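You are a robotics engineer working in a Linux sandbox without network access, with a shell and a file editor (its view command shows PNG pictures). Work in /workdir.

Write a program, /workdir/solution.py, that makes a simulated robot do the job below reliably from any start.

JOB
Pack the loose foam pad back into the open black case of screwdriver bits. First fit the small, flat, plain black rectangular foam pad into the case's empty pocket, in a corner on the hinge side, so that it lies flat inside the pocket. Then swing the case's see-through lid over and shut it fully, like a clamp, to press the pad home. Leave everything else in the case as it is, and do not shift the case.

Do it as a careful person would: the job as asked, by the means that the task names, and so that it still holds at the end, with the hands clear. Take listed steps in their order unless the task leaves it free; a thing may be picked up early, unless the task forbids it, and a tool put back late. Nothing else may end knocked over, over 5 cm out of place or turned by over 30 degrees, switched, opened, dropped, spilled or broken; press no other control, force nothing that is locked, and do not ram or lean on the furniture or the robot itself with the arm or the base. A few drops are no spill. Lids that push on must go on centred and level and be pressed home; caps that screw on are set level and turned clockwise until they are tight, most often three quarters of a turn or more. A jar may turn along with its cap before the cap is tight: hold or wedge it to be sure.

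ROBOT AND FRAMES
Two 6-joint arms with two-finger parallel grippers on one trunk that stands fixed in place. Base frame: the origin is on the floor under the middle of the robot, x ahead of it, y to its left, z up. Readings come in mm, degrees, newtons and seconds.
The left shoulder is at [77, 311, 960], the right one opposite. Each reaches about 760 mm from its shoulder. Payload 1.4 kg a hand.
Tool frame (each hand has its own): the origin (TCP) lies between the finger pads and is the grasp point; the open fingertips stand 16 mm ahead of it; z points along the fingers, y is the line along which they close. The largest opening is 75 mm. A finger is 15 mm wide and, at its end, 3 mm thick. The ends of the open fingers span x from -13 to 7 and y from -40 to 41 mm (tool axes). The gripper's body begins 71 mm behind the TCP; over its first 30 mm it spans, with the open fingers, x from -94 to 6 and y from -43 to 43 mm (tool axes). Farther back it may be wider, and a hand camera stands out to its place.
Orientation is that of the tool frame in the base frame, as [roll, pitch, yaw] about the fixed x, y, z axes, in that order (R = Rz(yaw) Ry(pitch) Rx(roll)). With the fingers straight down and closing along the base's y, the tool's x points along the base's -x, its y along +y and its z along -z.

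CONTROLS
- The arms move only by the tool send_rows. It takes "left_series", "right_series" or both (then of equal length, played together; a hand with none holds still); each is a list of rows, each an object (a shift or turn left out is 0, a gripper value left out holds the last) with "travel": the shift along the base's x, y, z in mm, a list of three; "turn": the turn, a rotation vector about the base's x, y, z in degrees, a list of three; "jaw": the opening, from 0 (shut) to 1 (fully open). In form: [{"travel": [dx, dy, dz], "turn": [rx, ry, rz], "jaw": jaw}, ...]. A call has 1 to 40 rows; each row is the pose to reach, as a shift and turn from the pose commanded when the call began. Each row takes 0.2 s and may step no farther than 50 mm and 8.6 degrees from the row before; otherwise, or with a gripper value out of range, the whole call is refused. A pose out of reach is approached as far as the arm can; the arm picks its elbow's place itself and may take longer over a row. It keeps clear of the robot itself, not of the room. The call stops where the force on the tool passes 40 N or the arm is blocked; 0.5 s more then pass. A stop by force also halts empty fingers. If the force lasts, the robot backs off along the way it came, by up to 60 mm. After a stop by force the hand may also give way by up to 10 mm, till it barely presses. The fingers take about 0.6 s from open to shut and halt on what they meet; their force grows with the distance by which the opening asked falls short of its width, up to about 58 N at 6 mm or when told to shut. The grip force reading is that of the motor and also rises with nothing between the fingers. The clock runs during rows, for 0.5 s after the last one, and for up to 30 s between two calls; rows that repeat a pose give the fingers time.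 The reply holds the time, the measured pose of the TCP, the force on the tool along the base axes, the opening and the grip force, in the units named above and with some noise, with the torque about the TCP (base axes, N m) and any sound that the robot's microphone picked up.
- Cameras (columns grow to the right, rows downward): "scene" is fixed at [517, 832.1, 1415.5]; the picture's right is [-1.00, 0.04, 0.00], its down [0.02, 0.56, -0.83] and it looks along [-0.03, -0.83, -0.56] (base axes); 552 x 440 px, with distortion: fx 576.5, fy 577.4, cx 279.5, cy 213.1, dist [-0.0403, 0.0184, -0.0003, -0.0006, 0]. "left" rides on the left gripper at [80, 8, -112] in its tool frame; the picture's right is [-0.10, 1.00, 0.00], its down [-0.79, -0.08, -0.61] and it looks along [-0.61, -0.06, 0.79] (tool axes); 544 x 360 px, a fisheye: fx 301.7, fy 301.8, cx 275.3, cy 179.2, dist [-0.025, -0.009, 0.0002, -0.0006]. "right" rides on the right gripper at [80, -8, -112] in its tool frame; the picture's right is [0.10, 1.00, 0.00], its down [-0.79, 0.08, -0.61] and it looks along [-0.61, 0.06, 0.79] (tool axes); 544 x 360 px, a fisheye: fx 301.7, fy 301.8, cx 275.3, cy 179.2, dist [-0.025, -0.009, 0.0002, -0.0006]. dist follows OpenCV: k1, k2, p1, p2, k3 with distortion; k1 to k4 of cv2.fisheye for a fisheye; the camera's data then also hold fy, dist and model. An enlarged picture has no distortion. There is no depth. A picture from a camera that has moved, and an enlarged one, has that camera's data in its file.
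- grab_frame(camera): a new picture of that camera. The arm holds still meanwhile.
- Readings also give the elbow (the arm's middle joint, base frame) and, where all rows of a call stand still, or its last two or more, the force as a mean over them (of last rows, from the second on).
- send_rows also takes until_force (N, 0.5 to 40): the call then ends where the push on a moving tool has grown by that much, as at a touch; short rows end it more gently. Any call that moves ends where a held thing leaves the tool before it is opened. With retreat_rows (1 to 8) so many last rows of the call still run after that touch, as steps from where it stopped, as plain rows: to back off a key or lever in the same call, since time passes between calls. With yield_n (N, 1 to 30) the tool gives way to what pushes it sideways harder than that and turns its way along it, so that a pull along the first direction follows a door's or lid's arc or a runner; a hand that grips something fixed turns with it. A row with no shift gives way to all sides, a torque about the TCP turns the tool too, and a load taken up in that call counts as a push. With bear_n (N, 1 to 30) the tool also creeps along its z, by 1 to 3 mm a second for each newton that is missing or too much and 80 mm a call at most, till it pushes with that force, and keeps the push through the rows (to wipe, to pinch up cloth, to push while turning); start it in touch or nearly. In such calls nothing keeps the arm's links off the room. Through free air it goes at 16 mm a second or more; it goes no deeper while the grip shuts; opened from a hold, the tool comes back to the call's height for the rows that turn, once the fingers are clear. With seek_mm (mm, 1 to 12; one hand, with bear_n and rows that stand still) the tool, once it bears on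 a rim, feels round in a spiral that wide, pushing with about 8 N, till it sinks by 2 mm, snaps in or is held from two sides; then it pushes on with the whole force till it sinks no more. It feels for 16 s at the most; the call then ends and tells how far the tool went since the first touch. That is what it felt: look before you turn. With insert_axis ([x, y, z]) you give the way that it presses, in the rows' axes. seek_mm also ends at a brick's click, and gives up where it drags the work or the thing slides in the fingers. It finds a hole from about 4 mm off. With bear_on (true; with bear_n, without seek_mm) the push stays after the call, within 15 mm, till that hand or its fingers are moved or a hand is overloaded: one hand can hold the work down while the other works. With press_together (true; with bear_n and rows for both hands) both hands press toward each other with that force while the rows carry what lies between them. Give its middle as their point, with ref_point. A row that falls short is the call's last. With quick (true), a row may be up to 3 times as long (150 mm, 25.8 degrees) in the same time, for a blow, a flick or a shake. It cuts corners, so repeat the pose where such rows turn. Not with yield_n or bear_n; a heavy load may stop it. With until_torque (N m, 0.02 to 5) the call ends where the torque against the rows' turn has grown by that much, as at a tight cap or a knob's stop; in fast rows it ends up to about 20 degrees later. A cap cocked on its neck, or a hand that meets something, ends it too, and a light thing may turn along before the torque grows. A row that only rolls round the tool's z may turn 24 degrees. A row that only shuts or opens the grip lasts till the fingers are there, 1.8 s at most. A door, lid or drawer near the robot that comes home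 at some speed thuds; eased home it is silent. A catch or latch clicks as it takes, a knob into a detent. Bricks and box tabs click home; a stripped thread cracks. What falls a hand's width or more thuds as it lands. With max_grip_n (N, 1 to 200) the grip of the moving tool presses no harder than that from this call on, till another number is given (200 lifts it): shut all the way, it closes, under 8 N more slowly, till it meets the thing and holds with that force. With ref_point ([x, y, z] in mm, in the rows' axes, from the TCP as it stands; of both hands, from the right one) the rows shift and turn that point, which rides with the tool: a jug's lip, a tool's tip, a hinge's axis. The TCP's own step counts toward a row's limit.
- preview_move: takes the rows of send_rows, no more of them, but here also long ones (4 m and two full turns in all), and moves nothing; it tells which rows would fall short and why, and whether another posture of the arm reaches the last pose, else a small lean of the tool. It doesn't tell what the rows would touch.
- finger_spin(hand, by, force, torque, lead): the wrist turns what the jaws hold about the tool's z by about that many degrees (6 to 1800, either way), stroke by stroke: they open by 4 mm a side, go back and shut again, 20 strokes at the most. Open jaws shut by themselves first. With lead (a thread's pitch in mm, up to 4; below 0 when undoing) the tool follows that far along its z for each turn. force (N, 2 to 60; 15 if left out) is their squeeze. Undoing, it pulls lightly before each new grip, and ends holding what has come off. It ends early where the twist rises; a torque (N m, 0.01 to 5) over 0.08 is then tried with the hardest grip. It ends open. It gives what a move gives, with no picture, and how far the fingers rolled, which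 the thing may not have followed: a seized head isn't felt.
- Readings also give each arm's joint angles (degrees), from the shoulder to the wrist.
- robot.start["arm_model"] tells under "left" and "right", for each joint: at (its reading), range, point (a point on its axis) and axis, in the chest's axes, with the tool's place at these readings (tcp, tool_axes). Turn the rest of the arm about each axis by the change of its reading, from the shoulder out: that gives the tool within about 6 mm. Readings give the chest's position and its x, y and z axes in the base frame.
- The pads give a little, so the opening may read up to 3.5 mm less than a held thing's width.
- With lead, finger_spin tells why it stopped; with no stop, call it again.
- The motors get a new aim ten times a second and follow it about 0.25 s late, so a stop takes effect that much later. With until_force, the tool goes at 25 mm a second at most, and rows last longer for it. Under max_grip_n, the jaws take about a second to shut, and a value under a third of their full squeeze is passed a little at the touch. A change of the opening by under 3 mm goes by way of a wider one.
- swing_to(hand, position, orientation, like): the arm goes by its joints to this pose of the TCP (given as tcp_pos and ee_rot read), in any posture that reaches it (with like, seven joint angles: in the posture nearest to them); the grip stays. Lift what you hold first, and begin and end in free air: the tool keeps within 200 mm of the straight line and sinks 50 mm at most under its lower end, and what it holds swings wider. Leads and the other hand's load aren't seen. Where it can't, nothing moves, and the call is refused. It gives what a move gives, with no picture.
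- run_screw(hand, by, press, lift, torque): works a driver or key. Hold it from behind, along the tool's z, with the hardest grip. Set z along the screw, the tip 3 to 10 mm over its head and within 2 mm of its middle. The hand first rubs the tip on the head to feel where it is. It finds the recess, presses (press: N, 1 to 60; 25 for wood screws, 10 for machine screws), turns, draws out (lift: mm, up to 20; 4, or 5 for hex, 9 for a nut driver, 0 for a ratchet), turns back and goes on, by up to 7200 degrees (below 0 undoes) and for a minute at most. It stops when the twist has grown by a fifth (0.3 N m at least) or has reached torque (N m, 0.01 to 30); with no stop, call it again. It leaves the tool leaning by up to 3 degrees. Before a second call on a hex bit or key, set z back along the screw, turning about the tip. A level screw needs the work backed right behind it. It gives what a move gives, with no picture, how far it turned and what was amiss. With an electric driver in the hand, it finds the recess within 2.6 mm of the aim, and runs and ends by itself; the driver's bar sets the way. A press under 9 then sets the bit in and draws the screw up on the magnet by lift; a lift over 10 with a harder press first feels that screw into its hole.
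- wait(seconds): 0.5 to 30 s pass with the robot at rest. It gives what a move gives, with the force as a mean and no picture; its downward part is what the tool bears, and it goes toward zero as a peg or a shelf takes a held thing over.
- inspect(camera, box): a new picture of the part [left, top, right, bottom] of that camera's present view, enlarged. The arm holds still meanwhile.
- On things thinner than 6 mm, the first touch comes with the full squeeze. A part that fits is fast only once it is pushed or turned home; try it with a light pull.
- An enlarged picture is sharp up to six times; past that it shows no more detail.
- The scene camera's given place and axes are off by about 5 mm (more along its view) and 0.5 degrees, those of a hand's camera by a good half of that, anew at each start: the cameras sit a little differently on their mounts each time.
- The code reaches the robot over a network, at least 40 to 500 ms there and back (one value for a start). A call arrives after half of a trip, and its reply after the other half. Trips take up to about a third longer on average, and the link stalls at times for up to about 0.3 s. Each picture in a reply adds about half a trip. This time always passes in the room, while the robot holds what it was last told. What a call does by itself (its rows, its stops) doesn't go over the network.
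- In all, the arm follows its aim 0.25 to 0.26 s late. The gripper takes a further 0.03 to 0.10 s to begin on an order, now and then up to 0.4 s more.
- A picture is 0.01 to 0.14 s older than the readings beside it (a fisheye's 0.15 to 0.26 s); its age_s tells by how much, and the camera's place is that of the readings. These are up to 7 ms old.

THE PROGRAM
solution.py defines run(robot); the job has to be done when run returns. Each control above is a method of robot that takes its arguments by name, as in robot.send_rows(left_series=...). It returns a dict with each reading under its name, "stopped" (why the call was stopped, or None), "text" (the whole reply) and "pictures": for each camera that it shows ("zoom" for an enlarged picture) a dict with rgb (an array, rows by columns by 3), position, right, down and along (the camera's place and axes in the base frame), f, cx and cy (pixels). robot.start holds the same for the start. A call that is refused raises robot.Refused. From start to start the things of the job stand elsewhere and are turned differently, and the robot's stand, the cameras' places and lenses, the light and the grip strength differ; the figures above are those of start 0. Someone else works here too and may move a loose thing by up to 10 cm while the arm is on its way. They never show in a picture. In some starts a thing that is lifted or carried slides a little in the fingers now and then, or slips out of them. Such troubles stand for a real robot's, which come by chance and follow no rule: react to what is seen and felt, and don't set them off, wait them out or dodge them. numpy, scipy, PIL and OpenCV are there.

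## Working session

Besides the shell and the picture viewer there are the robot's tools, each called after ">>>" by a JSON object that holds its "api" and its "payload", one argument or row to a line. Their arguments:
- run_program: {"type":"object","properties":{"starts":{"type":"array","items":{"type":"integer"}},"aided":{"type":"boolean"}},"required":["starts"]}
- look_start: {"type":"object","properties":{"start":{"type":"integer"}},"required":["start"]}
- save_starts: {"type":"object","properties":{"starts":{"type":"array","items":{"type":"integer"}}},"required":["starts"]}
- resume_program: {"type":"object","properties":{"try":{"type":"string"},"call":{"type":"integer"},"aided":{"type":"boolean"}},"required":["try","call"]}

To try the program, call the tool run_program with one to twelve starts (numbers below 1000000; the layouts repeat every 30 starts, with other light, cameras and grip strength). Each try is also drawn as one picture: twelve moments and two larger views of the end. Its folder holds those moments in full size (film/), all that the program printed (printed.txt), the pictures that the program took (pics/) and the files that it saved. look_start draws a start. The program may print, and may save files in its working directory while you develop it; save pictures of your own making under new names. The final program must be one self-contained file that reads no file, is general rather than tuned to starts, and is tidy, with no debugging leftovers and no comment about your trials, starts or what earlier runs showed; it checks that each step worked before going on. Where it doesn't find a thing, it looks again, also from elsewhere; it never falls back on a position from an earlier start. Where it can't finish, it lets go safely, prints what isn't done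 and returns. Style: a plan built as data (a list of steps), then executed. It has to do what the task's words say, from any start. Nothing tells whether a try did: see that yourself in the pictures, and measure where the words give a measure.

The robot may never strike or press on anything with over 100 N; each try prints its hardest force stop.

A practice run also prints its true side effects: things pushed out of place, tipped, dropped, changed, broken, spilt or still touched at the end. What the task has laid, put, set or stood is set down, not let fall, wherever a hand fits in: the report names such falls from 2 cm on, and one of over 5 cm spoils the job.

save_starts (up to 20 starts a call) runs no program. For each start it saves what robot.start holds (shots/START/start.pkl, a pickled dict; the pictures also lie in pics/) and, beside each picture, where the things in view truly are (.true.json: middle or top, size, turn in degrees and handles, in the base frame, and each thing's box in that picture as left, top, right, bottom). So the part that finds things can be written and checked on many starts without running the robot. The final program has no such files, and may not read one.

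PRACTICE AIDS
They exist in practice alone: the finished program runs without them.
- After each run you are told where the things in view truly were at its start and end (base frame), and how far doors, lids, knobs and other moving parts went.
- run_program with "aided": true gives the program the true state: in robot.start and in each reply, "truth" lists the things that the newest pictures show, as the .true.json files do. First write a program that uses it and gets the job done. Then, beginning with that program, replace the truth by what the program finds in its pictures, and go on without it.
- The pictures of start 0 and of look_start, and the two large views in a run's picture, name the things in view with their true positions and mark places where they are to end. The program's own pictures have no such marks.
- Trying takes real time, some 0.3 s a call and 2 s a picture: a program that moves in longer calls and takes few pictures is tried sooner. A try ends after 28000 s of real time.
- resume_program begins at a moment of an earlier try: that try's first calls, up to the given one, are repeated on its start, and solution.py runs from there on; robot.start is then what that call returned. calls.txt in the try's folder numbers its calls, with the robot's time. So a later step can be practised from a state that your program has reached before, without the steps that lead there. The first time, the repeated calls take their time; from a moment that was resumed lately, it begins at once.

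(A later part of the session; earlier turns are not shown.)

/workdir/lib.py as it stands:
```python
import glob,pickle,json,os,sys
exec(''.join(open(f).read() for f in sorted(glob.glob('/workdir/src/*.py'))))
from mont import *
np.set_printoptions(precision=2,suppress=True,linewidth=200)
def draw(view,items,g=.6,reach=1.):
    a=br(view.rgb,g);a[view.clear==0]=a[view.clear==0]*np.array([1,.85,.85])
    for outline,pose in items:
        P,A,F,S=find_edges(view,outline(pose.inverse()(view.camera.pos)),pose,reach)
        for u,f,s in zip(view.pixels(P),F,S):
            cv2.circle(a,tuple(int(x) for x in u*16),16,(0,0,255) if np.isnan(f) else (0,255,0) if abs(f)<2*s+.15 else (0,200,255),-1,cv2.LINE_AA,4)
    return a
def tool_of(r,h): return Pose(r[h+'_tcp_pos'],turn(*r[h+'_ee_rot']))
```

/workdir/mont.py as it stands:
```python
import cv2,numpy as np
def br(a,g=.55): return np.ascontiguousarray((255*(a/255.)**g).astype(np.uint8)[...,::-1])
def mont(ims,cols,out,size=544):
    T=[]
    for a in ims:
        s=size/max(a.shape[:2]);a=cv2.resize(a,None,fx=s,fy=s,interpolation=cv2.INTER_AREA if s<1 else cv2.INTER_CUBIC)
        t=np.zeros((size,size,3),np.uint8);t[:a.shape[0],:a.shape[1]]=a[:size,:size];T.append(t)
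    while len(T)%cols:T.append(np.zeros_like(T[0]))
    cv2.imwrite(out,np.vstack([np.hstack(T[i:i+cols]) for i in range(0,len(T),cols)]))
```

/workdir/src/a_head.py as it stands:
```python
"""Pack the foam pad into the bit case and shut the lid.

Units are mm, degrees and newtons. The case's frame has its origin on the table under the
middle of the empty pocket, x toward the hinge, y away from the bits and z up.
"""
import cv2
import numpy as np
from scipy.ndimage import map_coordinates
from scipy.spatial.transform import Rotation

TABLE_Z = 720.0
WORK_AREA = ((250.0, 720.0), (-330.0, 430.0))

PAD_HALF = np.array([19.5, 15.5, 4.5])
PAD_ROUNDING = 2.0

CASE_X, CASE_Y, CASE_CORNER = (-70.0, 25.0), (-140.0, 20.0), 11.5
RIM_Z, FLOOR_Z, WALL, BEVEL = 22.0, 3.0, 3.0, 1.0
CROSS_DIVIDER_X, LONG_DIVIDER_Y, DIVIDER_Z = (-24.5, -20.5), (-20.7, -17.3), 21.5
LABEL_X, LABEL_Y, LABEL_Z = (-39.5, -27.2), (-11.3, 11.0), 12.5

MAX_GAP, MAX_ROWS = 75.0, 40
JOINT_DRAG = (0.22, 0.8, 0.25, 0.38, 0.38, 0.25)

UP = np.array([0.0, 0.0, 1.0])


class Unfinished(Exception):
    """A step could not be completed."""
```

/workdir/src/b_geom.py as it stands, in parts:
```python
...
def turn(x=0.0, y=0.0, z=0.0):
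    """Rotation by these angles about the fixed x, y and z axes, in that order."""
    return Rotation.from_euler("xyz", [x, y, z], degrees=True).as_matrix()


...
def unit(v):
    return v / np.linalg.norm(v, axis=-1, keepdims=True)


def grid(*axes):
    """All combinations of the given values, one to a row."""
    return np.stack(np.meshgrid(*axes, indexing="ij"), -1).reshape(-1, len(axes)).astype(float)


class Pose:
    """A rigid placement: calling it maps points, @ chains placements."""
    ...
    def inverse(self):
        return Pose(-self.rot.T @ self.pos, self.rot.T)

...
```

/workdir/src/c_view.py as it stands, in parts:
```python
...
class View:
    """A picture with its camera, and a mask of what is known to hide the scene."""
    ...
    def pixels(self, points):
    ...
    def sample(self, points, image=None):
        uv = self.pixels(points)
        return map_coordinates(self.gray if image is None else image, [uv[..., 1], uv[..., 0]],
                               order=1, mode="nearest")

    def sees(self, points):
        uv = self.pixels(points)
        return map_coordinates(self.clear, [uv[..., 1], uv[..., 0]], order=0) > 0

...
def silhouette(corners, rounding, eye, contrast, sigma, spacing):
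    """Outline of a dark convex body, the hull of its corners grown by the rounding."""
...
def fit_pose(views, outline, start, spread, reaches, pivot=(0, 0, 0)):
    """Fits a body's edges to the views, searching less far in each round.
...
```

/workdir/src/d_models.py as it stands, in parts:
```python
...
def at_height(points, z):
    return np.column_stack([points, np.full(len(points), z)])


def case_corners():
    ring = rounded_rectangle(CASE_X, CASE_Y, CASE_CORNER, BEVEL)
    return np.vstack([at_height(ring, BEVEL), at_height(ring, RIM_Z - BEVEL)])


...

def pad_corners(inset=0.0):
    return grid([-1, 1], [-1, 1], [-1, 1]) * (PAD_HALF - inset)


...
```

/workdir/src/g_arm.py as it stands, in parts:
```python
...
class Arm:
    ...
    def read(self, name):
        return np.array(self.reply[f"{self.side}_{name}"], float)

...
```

View /workdir/runs/010_start0/film.png

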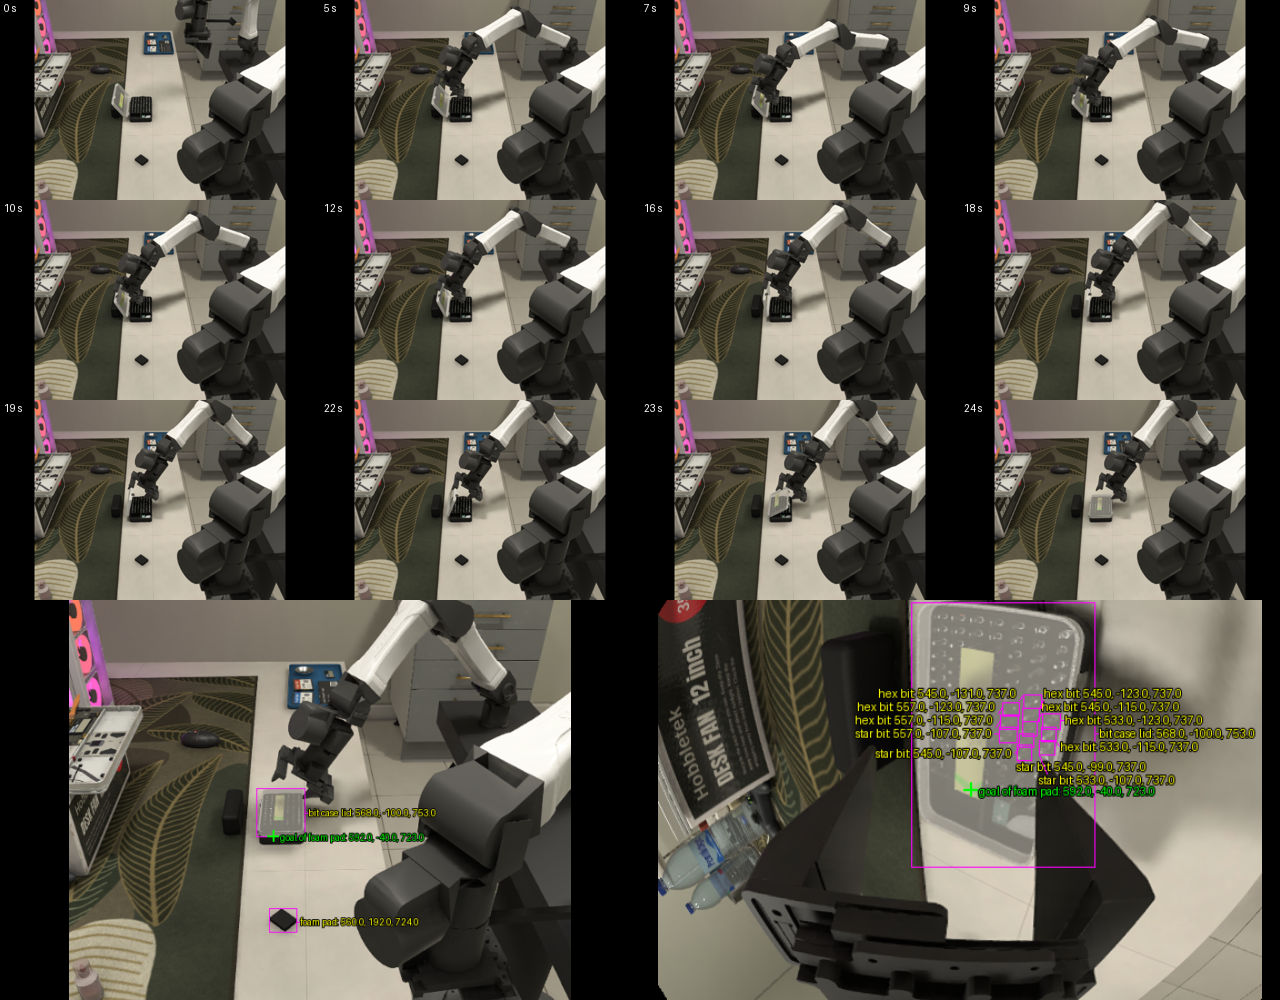

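```bash
cd /workdir && cat runs/010_start0/calls.txt | cut -c1-220 | tail -12; ls runs/010_start0/pics runs/010_start0/film
```

```text
15 15.8 s send_rows
16 16.0 s grab_frame
17 17.4 s send_rows
18 17.6 s grab_frame
19 19.2 s send_rows
20 19.4 s grab_frame
21 19.7 s inspect
22 21.3 s send_rows
23 21.5 s grab_frame
24 23.1 s send_rows
25 23.4 s grab_frame
26 23.7 s inspect
runs/010_start0/film:
00_0s.png
01_5s.png
02_7s.png
03_9s.png
04_10s.png
05_12s.png
06_16s.png
07_18s.png
08_19s.png
09_22s.png
10_23s.png
11_24s.png

runs/010_start0/pics:
000_left.json
000_left.png
000_right.json
000_right.png
000_scene.json
000_scene.png
002_scene.json
002_scene.png
004_scene.json
004_scene.png
005_zoom.json
005_zoom.png
007_scene.json
007_scene.png
009_scene.json
009_scene.png
011_scene.json
011_scene.png
013_scene.json
013_scene.png
014_zoom.json
014_zoom.png
016_scene.json
016_scene.png
018_scene.json
018_scene.png
020_scene.json
020_scene.png
021_zoom.json
021_zoom.png
023_scene.json
023_scene.png
025_scene.json
025_scene.png
026_zoom.json
026_zoom.png
```

```bash
cd /workdir && cat > t10.py <<'E'
from lib import *
from scipy.optimize import least_squares
log=[e for e in pickle.load(open('runs/006_start1/log.pkl','rb')) if e[0]=='tips']
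st=pickle.load(open('shots/1/start.pkl','rb'))
mount=tool_of(st,'right').inverse()@View(st['pictures']['right']).camera;print(mount.pos)
obs={ # view, side: inner, back, outer, kink
(0,-1):[(139,294),(143,358),(115,295),(22,408)],(0,1):[(694,342),(674,402),(715,343),(806,468)],
(1,-1):[(292,307),(291,370),(271,306),(210,413)],(1,1):[(548,329),(533,390),(568,331),(634,455)],
(2,-1):[(411,317),None,(390,316),(345,432)],(2,1):[(429,319),None,(450,322),(498,445)]}
lines={(0,-1):[(118,553),(78,803)],(0,1):[(675,730)],(1,-1):[(270,555),(237,810)],(1,1):[(525,622)]}
flare={(1,-1):[(0,615)],(1,1):[(815,658)],(2,-1):[(135,700)],(2,1):[(725,755)]}
V=[View(e[3]) for e in log];G=[e[1]['right_finger_gap'] for e in log]
def res(x):
    o=x[:3];P=np.vstack([[6.5,x[3],16],x[4:13].reshape(3,3)]);B=np.r_[x[13],x[14],-15];F=np.r_[x[15],x[16],-40];r=[]
    def px(i,s,p):
        T=V[i].camera@mount.inverse();return (V[i].pixels(T(np.array([p[0],s*(p[1]+G[i]/2),p[2]])+o))+.5)*1.5-.5
    for (i,s),U in obs.items():
        for p,u in zip(P,U):
            if u: r+=list(px(i,s,p)-u)
    for D,a,b in((lines,P[1],B),(flare,P[3],F)):
        for (i,s),U in D.items():
            u0,u1=px(i,s,a),px(i,s,b);t=unit(u1-u0)
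            for u in U: r.append(t[0]*(u[1]-u0[1])-t[1]*(u[0]-u0[0]))
    return np.array(r)
x0=np.r_[0,0,0,0,-5,0,16,6,2.5,16,6,4,-3,-32,0,7,20]
s=least_squares(res,x0);print(s.x[:4],s.x[4:13].reshape(3,3),s.x[13:],np.sqrt(np.mean(s.fun**2)))
E
python t10.py
```

```text
[  80.07   -8.   -111.33]
[-3.64  1.46  2.38 -0.03] [[ -3.29  -0.47  15.57]
 [  6.61   2.78  15.58]
 [  7.07   7.5  -11.22]] [-32.76   1.06   7.96  18.72] 1.8856794200881435
```

```bash
cd /workdir && cat >> src/d_models.py <<'E'

def finger_corners(gap, side, length):
    """Corners of one finger in the tool's frame, as far back as the given section."""
    return np.array([[x, side * (gap / 2 + y), z]
                     for z, xs, ys in FINGER_SECTIONS[:length] for x in xs for y in ys])


def finger_outline(gap, eye):
    rows = np.vstack([silhouette(finger_corners(gap, side, 2), 0.0, eye, 0.2, 0.15, 0.6)
                      for side in (-1, 1)])
    return rows[rows[:, 2] > -5]


E
cat > src/e_find.py <<'E'
# ---------------------------------------------------------------- finding things

def dark_places(view, corners, headings, area, cell, open_side=False):
    """Poses on the table where a dark body of this shape stands out, the clearest first."""
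    xs, ys = (np.arange(low, high, cell) for low, high in area)
    table = at_height(grid(xs, ys), TABLE_Z).reshape(len(xs), len(ys), 3)
    seen = view.sees(table).astype(np.float32)
    level = np.log(view.sample(table) + 10).astype(np.float32) * seen
    eye = view.camera.pos - table.mean((0, 1))
    size = int(1.2 * np.linalg.norm(corners, axis=1).max() / cell) + 18
    offsets = at_height(grid(*[cell * np.arange(-size, size + 1)] * 2), 0)
    scores = []
    for heading in headings:
        body = corners @ turn(z=heading).T
        shadow = body[:, :2] + (body[:, :2] - eye[:2]) * body[:, 2:] / (eye[2] - body[:, 2:])
        inside = np.zeros((2 * size + 1,) * 2, np.uint8)
        cv2.fillConvexPoly(inside, cv2.convexHull(np.int32(shadow[:, ::-1] / cell + size + 0.5)), 1)
        grown = [cv2.dilate(inside, np.ones((k, k))) for k in (3, 9)]
        ring = grown[1] - grown[0]
        if open_side:
            ring *= ((offsets @ turn(z=heading))[:, 0] < corners[:, 0].max() - 10).reshape(ring.shape)
        stats = []
        for mask in (cv2.erode(inside, np.ones((3, 3))), ring):
            share, mean, square = (cv2.filter2D(a, -1, mask / mask.sum(), borderType=cv2.BORDER_CONSTANT)
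                                   for a in (seen, level, level * level))
            mean, square = mean / np.maximum(share, 0.01), square / np.maximum(share, 0.01)
            stats.append((share, mean, np.sqrt(np.maximum(square - mean**2, 0))))
        (share_in, dark, mottle_in), (share_out, light, mottle_out) = stats
        scores.append((light - dark - mottle_in - mottle_out) * (share_in > 0.6) * (share_out > 0.4))
    best = np.max(scores, axis=0)
    peaks = np.argwhere((best >= cv2.dilate(best, np.ones((15, 15)))) & (best > 0.2))
    return [(best[i, j], Pose(table[i, j], turn(z=headings[np.argmax([s[i, j] for s in scores])])))
            for i, j in sorted(peaks, key=lambda p: -best[p[0], p[1]])]


E
sed -i 's/^MAX_GAP, MAX_ROWS/FINGER_SECTIONS = ((16.0, (-3.5, 6.5), (0.0, 2.8)), (-11.0, (-29.0, 7.0), (0.5, 7.5)),\n                   (-60.0, (-65.0, 8.0), (1.0, 28.0)))\nMAX_GAP, MAX_ROWS/' src/a_head.py
cat > t12.py <<'E'
from lib import *
import time
ims=[]
for s in range(30):
    st=pickle.load(open(f'shots/{s}/start.pkl','rb'));T={t['name']:t for t in json.load(open(f'shots/{s}/pics/000_scene.true.json'))['things']}
    v=View(st['pictures']['scene']);t=time.time()
    C=dark_places(v,case_corners(),np.arange(-30,31,6),WORK_AREA,2.5,True)
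    P=dark_places(v,pad_corners()+[0,0,4.5],np.arange(0,180,15),WORK_AREA,1.5)
    pk=np.array(T['bit case pocket']['top']) if 'bit case pocket' in T else np.zeros(3);pd=T['foam pad']
    print(s,'case',[('%.2f'%a,np.round((p.pos-pk)[:2]),round(p.heading)) for a,p in C[:2]],'pad',[('%.2f'%a,np.round((p.pos-pd['centre'])[:2]),round((p.heading-pd['yaw'])%180-90)) for a,p in P[:2]],'%.1f'%(time.time()-t))
    ims.append(br(v.rgb,.8))
mont(ims,6,'pics/a.png',330)
E
OMP_NUM_THREADS=1 python t12.py | sed 's/array//g'
```

```text
0 case [('0.69', ([6., 2.]), 0), ('0.25', ([123., 380.]), -30)] pad [('0.94', ([5., 6.]), -1)] 4.8
1 case [('0.46', ([-2., -5.]), 0)] pad [('1.08', ([-0., -4.]), -3)] 4.0
2 case [('0.83', ([-217.,  300.]), -18), ('0.52', ([-4., -2.]), 0)] pad [('0.99', ([-8.,  4.]), -2)] 3.8
3 case [('0.43', ([ 0., -2.]), 0)] pad [('1.03', ([4., 0.]), -4)] 4.5
4 case [('0.43', ([ 3., -8.]), 0), ('0.31', ([-267.,  -68.]), -12)] pad [('1.07', ([ 2., -2.]), -2)] 4.1
5 case [('0.43', ([0., 0.]), 0)] pad [('0.98', ([4., 0.]), 3)] 4.4
6 case [('0.43', ([ -4., -12.]), 0)] pad [('0.97', ([ -2., -10.]), 10)] 4.1
7 case [('0.29', ([-4.,  8.]), 0)] pad [('0.99', ([-0.,  8.]), -8)] 4.7
8 case [] pad [('0.96', ([ 3., -2.]), -6)] 4.3
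9 case [('0.43', ([ -2., -12.]), 0)] pad [('0.96', ([ -4., -10.]), -4)] 4.2
10 case [('0.66', ([-7.,  0.]), 0), ('0.40', ([108., 332.]), -30)] pad [('0.87', ([-8.,  4.]), -9)] 4.3
11 case [('0.43', ([-7., -8.]), 0), ('0.24', ([133., -20.]), 0)] pad [('1.01', ([-6.,  0.]), 5)] 4.2
12 case [('0.55', ([ 3., 10.]), 0), ('0.25', ([123., 328.]), 0)] pad [('0.90', ([ 3., 12.]), -9), ('0.24', ([ 138., -204.]), -54)] 4.5
13 case [('0.40', ([-4., -8.]), 0), ('0.25', ([-314.,  192.]), 24)] pad [('1.16', ([-3., -4.]), 4)] 4.2
14 case [('0.57', ([0., 8.]), 0), ('0.25', ([118., 310.]), 0)] pad [('1.04', ([ 0., 10.]), -3), ('0.21', ([ 184., -204.]), 72)] 4.2
15 case [('0.56', ([-4.,  8.]), 6), ('0.34', ([116., 270.]), -30)] pad [('0.99', ([-0.,  4.]), 5)] 4.2
16 case [('0.48', ([0., 5.]), 0), ('0.28', ([116., 352.]), -30)] pad [('1.00', ([0., 6.]), 2), ('0.37', ([-253., -126.]), -58)] 4.2
17 case [('0.64', ([ 6., -2.]), 0), ('0.21', ([128., 188.]), -30)] pad [('0.97', ([ 6., -1.]), -4), ('0.36', ([-164.,   95.]), -34)] 4.7
18 case [('0.66', ([ 10., -10.]), 0), ('0.24', ([130., 350.]), -30)] pad [('0.95', ([ 6., -3.]), 0)] 4.5
19 case [('0.54', ([  3., -10.]), 0)] pad [('0.92', ([ 2., -5.]), -5), ('0.26', ([ 100., -287.]), -65)] 4.7
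20 case [('0.40', ([  6., -18.]), 0), ('0.25', ([118., 362.]), 0)] pad [('1.05', ([ 3., -9.]), 1)] 4.6
21 case [('0.58', ([-274.,   58.]), -6), ('0.38', ([0., 0.]), 0)] pad [('0.96', ([2., 1.]), -6)] 5.1
22 case [('0.27', ([130., 328.]), 0)] pad [('1.04', ([-4., -0.]), -2)] 4.7
23 case [] pad [('0.99', ([-4., 10.]), -1)] 5.0
24 case [('0.29', ([3., 2.]), 0)] pad [('0.97', ([2., 1.]), -7)] 5.3
25 case [('0.26', ([136., 358.]), 0)] pad [('1.01', ([4., 2.]), -1)] 4.1
26 case [('0.40', ([  0., -10.]), 0), ('0.32', ([106., 308.]), -24)] pad [('0.89', ([ 2., -4.]), -8), ('0.25', ([  77., -245.]), 22)] 5.0
27 case [] pad [('1.00', ([3., 4.]), -2)] 4.9
28 case [('0.47', ([-4., -8.]), 0), ('0.25', ([116., 328.]), 0)] pad [('1.01', ([-6., -6.]), 0)] 4.9
29 case [('0.43', ([ 128., -122.]), 6), ('0.35', ([6., 5.]), -6)] pad [('0.93', ([ 2., 17.]), -3), ('0.27', ([ 30., 353.]), 42)] 4.4
```

View /workdir/pics/a.png

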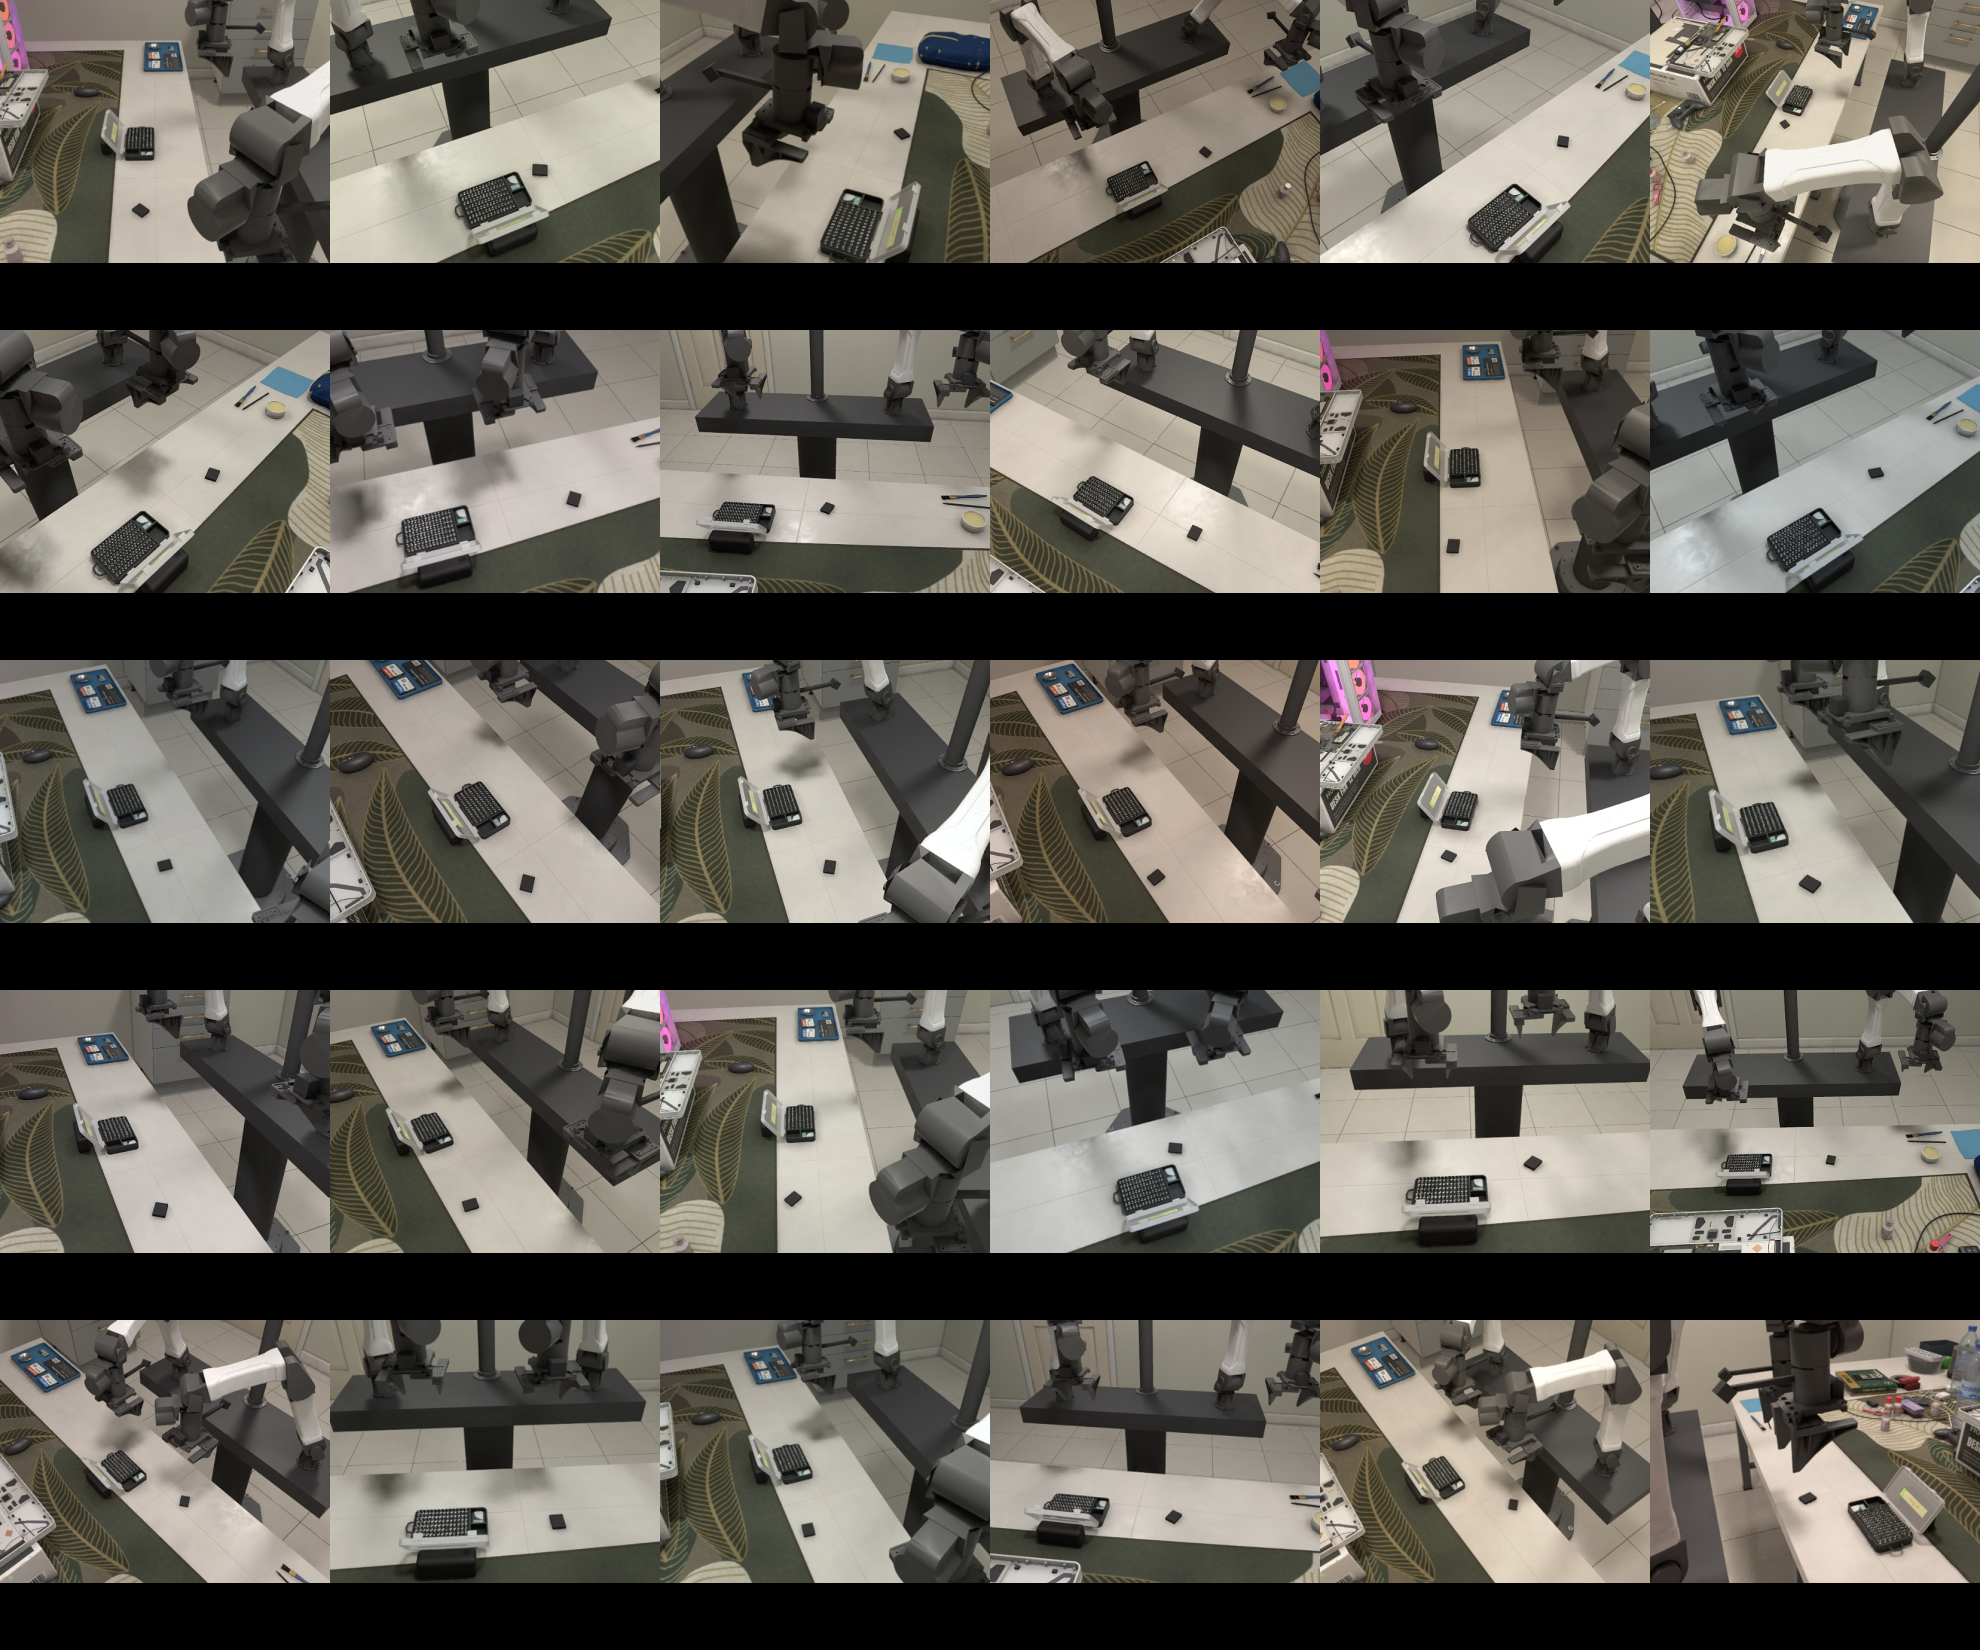

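```bash
cd /workdir && python - <<'E'
s=open('src/a_head.py').read()
s=s.replace('FINGER_SECTIONS =','HINGE = np.array([27.0, -60.0, 22.0])\nLID_LENGTH, LID_DEPTH, LID_OPEN = 97.0, 14.0, 124.0\n\nFINGER_SECTIONS =')
open('src/a_head.py','w').write(s)
s=open('src/d_models.py').read()
s=s.replace('def pad_corners','''def lid_pose(angle):
    """The lid's frame in the case's: on the hinge, and like the case's when the lid is shut."""
    return Pose(HINGE, turn(y=angle))


def lid_corners(angle):
    return lid_pose(angle)(grid([-LID_LENGTH, 0], np.subtract(CASE_Y, HINGE[1]), [0, LID_DEPTH]))


def pad_corners''')
open('src/d_models.py','w').write(s)
E
cat > src/e_find.py <<'E'
# ---------------------------------------------------------------- finding things

def footprint(corners, eye, cell, size):
    """Which cells of the table a convex body covers, as seen from the eye."""
    shadow = corners[:, :2] + (corners[:, :2] - eye[:2]) * corners[:, 2:] / np.maximum(
        eye[2] - corners[:, 2:], 5)
    mask = np.zeros((2 * size + 1,) * 2, np.uint8)
    return cv2.fillConvexPoly(mask, cv2.convexHull(np.int32(shadow[:, ::-1] / cell + size + 0.5)), 1)


def dark_places(view, corners, covers, headings, area, cell):
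    """Poses on the table where a dark body stands out, the clearest first.

    What the covers (convex bodies that go with it) hide is left out of the comparison.
    """
    xs, ys = (np.arange(low, high, cell) for low, high in area)
    table = at_height(grid(xs, ys), TABLE_Z).reshape(len(xs), len(ys), 3)
    seen = view.sees(table).astype(np.float32)
    level = cv2.morphologyEx(np.log(view.sample(table) + 10), cv2.MORPH_OPEN, np.ones((3, 3))) * seen
    eye = view.camera.pos - table.mean((0, 1))
    size = int(np.linalg.norm(corners, axis=1).max() / cell) + 20
    scores = []
    for heading in headings:
        body, *hidden = (footprint(c @ turn(z=heading).T, eye, cell, size) for c in [corners] + covers)
        free = 1 - np.max([0 * body] + hidden, axis=0)
        ring = cv2.dilate(body, np.ones((9, 9))) - cv2.dilate(body, np.ones((3, 3)))
        stats = []
        for mask in (cv2.erode(body * free, np.ones((3, 3))), ring * free):
            kernel = np.float32(mask / max(mask.sum(), 1))
            share, total, square = (cv2.filter2D(a, -1, kernel, borderType=cv2.BORDER_CONSTANT)
                                    for a in (seen, level, level * level))
            mean, square = total / np.maximum(share, 0.01), square / np.maximum(share, 0.01)
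            stats.append((share, mean, np.sqrt(np.maximum(square - mean**2, 0))))
        (share_in, dark, mottle_in), (share_out, light, mottle_out) = stats
        scores.append((light - dark - mottle_in - mottle_out) * (share_in > 0.6) * (share_out > 0.4))
    best, which = np.max(scores, axis=0), np.argmax(scores, axis=0)
    peaks = np.argwhere((best >= cv2.dilate(best, np.ones((15, 15)))) & (best > 0.2))
    return [(best[i, j], Pose(table[i, j], turn(z=headings[which[i, j]])))
            for i, j in sorted(peaks, key=lambda p: -best[p[0], p[1]])]


E
cat > t12.py <<'E'
from lib import *
import time
ims=[]
for s in range(30):
    st=pickle.load(open(f'shots/{s}/start.pkl','rb'));T={t['name']:t for t in json.load(open(f'shots/{s}/pics/000_scene.true.json'))['things']}
    v=View(st['pictures']['scene']);t=time.time()
    C=dark_places(v,case_corners(),[lid_corners(LID_OPEN),grid([20,60],[-160,40],[0,22])],np.arange(-30,31,6),WORK_AREA,3)
    t1=time.time()-t
    pk=np.array(T['bit case pocket']['top']) if 'bit case pocket' in T else np.zeros(3);pd=T['foam pad']
    out=[]
    for a,p in C[:3]:
        q,sh=fit_pose([v],case_details,p,[8,8,.1,.1,.1,5],[8,5,3,3],(-22,-60,10))
        out.append('%.2f %s %.1f sh %.2f'%(a,np.round((q.pos-pk)[:2]),q.heading,sh))
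    print(s,out,'%.1f'%t1)
E
OMP_NUM_THREADS=1 python t12.py | sed 's/array//g'
```

```text
0 ['1.00 [4. 5.] 0.3 sh 0.79', '0.27 [113. 370.] 2.3 sh 0.25'] 1.7
1 ['0.76 [-0. -3.] 0.0 sh 0.71', '0.27 [-205.   -7.] -19.4 sh 0.05', '0.24 [115. 346.] 2.2 sh 0.44'] 1.4
2 ['1.09 [-213.  305.] -11.5 sh 0.15', '0.89 [-6.  3.] 0.7 sh 0.80', '0.63 [-258.  311.] 19.2 sh 0.11'] 1.4
3 ['0.68 [ 3. -8.] -0.2 sh 0.47'] 1.1
4 ['0.78 [ 4. -6.] 0.4 sh 0.40', '0.34 [-266.  -32.] -8.2 sh 0.06', '0.21 [112. 438.] 2.5 sh 0.47'] 1.1
5 ['0.60 [3. 0.] -0.1 sh 0.81', '0.37 [-116.  525.] -10.0 sh 0.21'] 1.2
6 ['0.75 [-3. -9.] 0.1 sh 0.79'] 1.2
7 ['0.74 [-0.  9.] -0.2 sh 0.72', '0.25 [122.  -8.] 6.5 sh 0.13', '0.24 [114. 452.] 2.3 sh 0.28'] 1.1
8 ['0.73 [-221.  189.] 9.9 sh 0.06', '0.63 [ 4. -1.] 0.1 sh 0.71', '0.28 [133.  -0.] -9.0 sh 0.18'] 1.0
9 ['0.65 [-2. -9.] 0.5 sh 0.83', '0.21 [114. 289.] 2.8 sh 0.48'] 1.1
10 ['1.02 [-9.  1.] -0.3 sh 0.74', '0.23 [104. 329.] -29.8 sh 0.02'] 1.2
11 ['0.73 [-6. -2.] -0.1 sh 0.64', '0.35 [129. -16.] 0.3 sh 0.32', '0.25 [107. 442.] 2.4 sh 0.26'] 1.1
12 ['0.79 [ 3. 10.] 0.2 sh 0.75', '0.26 [117. 328.] 2.3 sh 0.35'] 1.1
13 ['0.70 [-6. -8.] -0.3 sh 0.76', '0.25 [-305.  193.] 18.0 sh 0.15', '0.22 [115. 235.] 2.0 sh 0.50'] 1.1
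14 ['0.92 [ 1. 10.] 0.6 sh 0.73', '0.28 [112. 306.] 2.5 sh 0.34'] 1.1
15 ['0.89 [2. 7.] 0.9 sh 0.61', '0.28 [115. 265.] -30.1 sh 0.09'] 1.2
16 ['0.81 [0. 6.] 0.3 sh 0.74', '0.27 [110. 350.] 2.4 sh 0.24'] 1.1
17 ['1.01 [7. 0.] 0.9 sh 0.63'] 1.0
18 ['0.93 [10. -8.] 0.7 sh 0.74', '0.21 [119. 349.] 2.9 sh 0.33'] 1.3
19 ['0.85 [ 4. -8.] 0.6 sh 0.75', '0.24 [114. 346.] 2.7 sh 0.36'] 1.3
20 ['0.76 [  3. -14.] 0.2 sh 0.80', '0.26 [113. 359.] 2.3 sh 0.27'] 1.5
21 ['0.70 [ 1. -4.] -0.0 sh 0.48', '0.58 [-266.   50.] -12.5 sh 0.04', '0.42 [-304.   69.] 31.1 sh 0.01'] 1.2
22 ['0.67 [-3. -9.] -0.0 sh 0.41', '0.60 [-184.  102.] -21.0 sh 0.04', '0.32 [123. 325.] 2.0 sh 0.36'] 1.1
23 ['0.48 [-6.  8.] -0.2 sh 0.72'] 1.0
24 ['0.53 [4. 2.] -0.0 sh 0.67', '0.22 [116. 399.] 2.4 sh 0.47'] 1.1
25 ['0.61 [6. 2.] 0.2 sh 0.64', '0.30 [128. 353.] 2.3 sh 0.40', '0.22 [101. -17.] 10.8 sh 0.17'] 1.2
26 ['0.63 [ 2. -7.] -0.1 sh 0.72', '0.42 [-212.  487.] 29.4 sh 0.08', '0.27 [116. 339.] 2.3 sh 0.32'] 1.2
27 ['0.66 [2. 1.] -0.3 sh 0.65', '0.65 [-205.  173.] 3.8 sh 0.05', '0.46 [-249.  164.] 27.2 sh 0.05'] 1.0
28 ['0.69 [-3. -6.] 0.1 sh 0.78', '0.26 [111. 331.] 2.2 sh 0.48'] 1.0
29 ['0.61 [ 6. 13.] -1.0 sh 0.68', '0.40 [ 136. -127.] 1.4 sh 0.28'] 1.1
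```

```bash
cd /workdir && python - <<'E'
from lib import *
for s in range(30):
    st=pickle.load(open(f'shots/{s}/start.pkl','rb'));T={t['name']:t for t in json.load(open(f'shots/{s}/pics/000_scene.true.json'))['things']}
    print(s,np.round(st['left_tcp_pos']),np.round(st['right_tcp_pos']),np.round(st['left_ee_rot'][2]),np.round(st['right_ee_rot'][2]),T['bit case pocket']['top'][:2],T['foam pad']['centre'][:2],(T['foam pad']['yaw']+180)%180-90,np.round(st['pictures']['scene']['position']),st['chest position'])
print(st['text'][:1500])
E
```

```text
0 [340. 514. 945.] [ 298. -149.  983.] -180.0 180.0 [592.0, -40.0] [560.0, 192.0] -44.0 [ 517.  832. 1416.] [-0.1, 0.1, 959.9]
1 [349. 490. 944.] [ 300. -144. 1007.] -180.0 180.0 [542.0, -40.0] [486.0, 39.0] 63.0 [ 840. -230. 1496.] [-0.0, -0.1, 959.9]
2 [321.  92. 943.] [ 368. -140.  941.] 180.0 -180.0 [542.0, -40.0] [555.0, 242.0] -43.0 [ 623. -532. 1328.] [-0.1, 0.2, 959.9]
3 [358. 476. 943.] [ 328. -218.  995.] -180.0 -180.0 [492.0, -90.0] [485.0, 139.0] 19.0 [ 923. -286. 1862.] [0.0, 0.2, 959.9]
4 [ 269.  451. 1002.] [ 337. -203.  974.] -180.0 -180.0 [592.0, -40.0] [510.0, 196.0] -58.0 [ 858. -425. 1412.] [0.1, 0.0, 960.0]
5 [290. 419. 988.] [ 336. -206.  979.] -180.0 180.0 [542.0, -90.0] [521.0, -6.0] -33.0 [ 181.  507. 1566.] [-0.1, -0.0, 960.1]
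6 [358. 164. 943.] [ 367. -142.  943.] 180.0 -180.0 [542.0, 10.0] [514.0, 245.0] -70.0 [ 842. -281. 1399.] [0.1, 0.0, 960.0]
7 [322.  85. 943.] [ 345. -193.  942.] 180.0 -180.0 [492.0, -40.0] [471.0, 242.0] -37.0 [ 878.  -67. 1441.] [-0.1, 0.2, 960.0]
8 [ 289.  427. 1007.] [ 288. -168. 1012.] -180.0 180.0 [542.0, -90.0] [457.0, 83.0] -24.0 [1112.  136. 1368.] [-0.1, 0.0, 960.0]
9 [357. 478. 944.] [ 313. -240. 1008.] -180.0 180.0 [542.0, -90.0] [468.0, 124.0] 4.0 [ 887.  264. 1582.] [-0.0, -0.1, 960.0]
10 [258. 472. 996.] [ 258.  -86. 1018.] -180.0 -180.0 [542.0, 10.0] [553.0, 239.0] 84.0 [ 495.  765. 1466.] [-0.2, -0.1, 959.9]
11 [ 271.  449. 1007.] [ 305. -135.  979.] -180.0 180.0 [542.0, -40.0] [459.0, 183.0] 70.0 [ 850. -297. 1430.] [0.0, -0.0, 959.9]
12 [364. 480. 941.] [ 280. -181. 1016.] -180.0 180.0 [542.0, -90.0] [490.0, 101.0] -6.0 [ 687.  595. 1569.] [-0.1, -0.2, 960.0]
13 [343. 196. 970.] [ 353. -176.  943.] 180.0 -180.0 [592.0, 10.0] [589.0, 187.0] 41.0 [ 787.  348. 1464.] [0.0, 0.0, 960.1]
14 [344. 502. 944.] [ 349. -185.  943.] -180.0 -180.0 [492.0, -40.0] [394.0, 152.0] 63.0 [ 555.  647. 1527.] [0.0, -0.1, 960.1]
15 [324. 530. 942.] [ 365. -147.  942.] -180.0 -180.0 [542.0, 10.0] [552.0, 183.0] 10.0 [ 762.  560. 1541.] [-0.1, -0.1, 960.0]
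16 [287. 426. 997.] [ 294. -158.  982.] -180.0 180.0 [592.0, -90.0] [557.0, 39.0] -17.0 [ 326.  650. 1540.] [0.1, 0.2, 960.0]
17 [ 264.   71. 1005.] [ 290. -164.  982.] 180.0 180.0 [492.0, -40.0] [417.0, 112.0] -56.0 [ 571.  569. 1291.] [-0.0, 0.1, 960.1]
18 [ 255.  475. 1016.] [ 310. -128. 1009.] -180.0 180.0 [542.0, 10.0] [494.0, 279.0] 60.0 [ 674.  816. 1325.] [-0.1, -0.1, 960.0]
19 [255. 473. 991.] [ 303. -141.  985.] -180.0 -180.0 [492.0, 10.0] [478.0, 260.0] -10.0 [ 648.  703. 1412.] [-0.1, 0.0, 960.0]
20 [284. 432. 970.] [ 284. -174. 1005.] -180.0 180.0 [542.0, -90.0] [544.0, 147.0] 44.0 [ 498.  714. 1485.] [-0.1, 0.0, 960.0]
21 [328.  64. 944.] [ 334. -209.  977.] 180.0 -180.0 [592.0, -90.0] [471.0, -49.0] 66.0 [ 877. -228. 1488.] [-0.0, 0.0, 960.2]
22 [ 267.   51. 1005.] [ 347. -188.  942.] 180.0 180.0 [542.0, -90.0] [423.0, 47.0] -43.0 [1037. -105. 1291.] [-0.1, 0.1, 960.1]
23 [ 287.  428. 1008.] [ 348. -186.  943.] -180.0 180.0 [492.0, -90.0] [444.0, 140.0] -14.0 [1279.   68. 1649.] [0.2, 0.0, 959.8]
24 [328.  67. 943.] [ 373. -202.  942.] 180.0 180.0 [492.0, -90.0] [392.0, 86.0] 37.0 [ 848.  510. 1712.] [0.0, 0.1, 960.0]
25 [316. 105. 968.] [ 299. -147.  981.] 180.0 -180.0 [492.0, -40.0] [462.0, 135.0] 1.0 [ 987.  -31. 1299.] [0.0, -0.0, 960.0]
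26 [362. 477. 944.] [ 323. -227.  942.] -180.0 -180.0 [492.0, -90.0] [500.0, 116.0] 83.0 [ 657.  677. 1446.] [0.2, 0.1, 960.0]
27 [273. 451. 978.] [ 306. -133.  975.] 180.0 180.0 [542.0, -40.0] [505.0, 161.0] -28.0 [1127.  200. 1312.] [-0.0, -0.1, 960.2]
28 [291. 162. 989.] [ 303. -135.  965.] -180.0 -180.0 [492.0, 10.0] [329.0, 181.0] 45.0 [ 737.  615. 1762.] [0.1, -0.2, 959.9]
29 [320.  89. 943.] [ 291. -163.  999.] 180.0 -180.0 [542.0, -40.0] [395.0, 52.0] 18.0 [ 158. -637. 1288.] [-0.0, -0.1, 960.0]
t: 0.0
left_tcp_pos: [320.2, 89.0, 942.7]
left_ee_rot: [179.3, -0.3, 179.6]
left_contact_force: [-0.7, -0.2, -0.5]
left_moment: [-0.01, 0.0, -0.02]
left_finger_gap: 75.0
left_finger_force: 0.3
left_joint angles: [35.0, 22.6, 0.0, 85.9, 72.1, 90.4, 34.6]
left_elbow: [159.8, 230.2, 1201.6]
right_tcp_pos: [290.6, -162.9, 999.2]
right_ee_rot: [179.7, -0.1, -180.0]
right_contact_force: [0.1, 0.0, -0.2]
right_moment: [0.02, 0.01, 0.0]
right_finger_gap: 75.0
right_finger_force: 0.0
right_joint angles: [26.4, 7.6, 0.0, 92.1, 80.2, 89.7, 26.4]
right_elbow: [111.9, -274.2, 1221.4]
chest position: [-0.0, -0.1, 960.0]
chest axes: [[1.0, -0.0002, 0.0], [0.0002, 1.0, 0.0], [0.0, 0.0, 1.0]]
```

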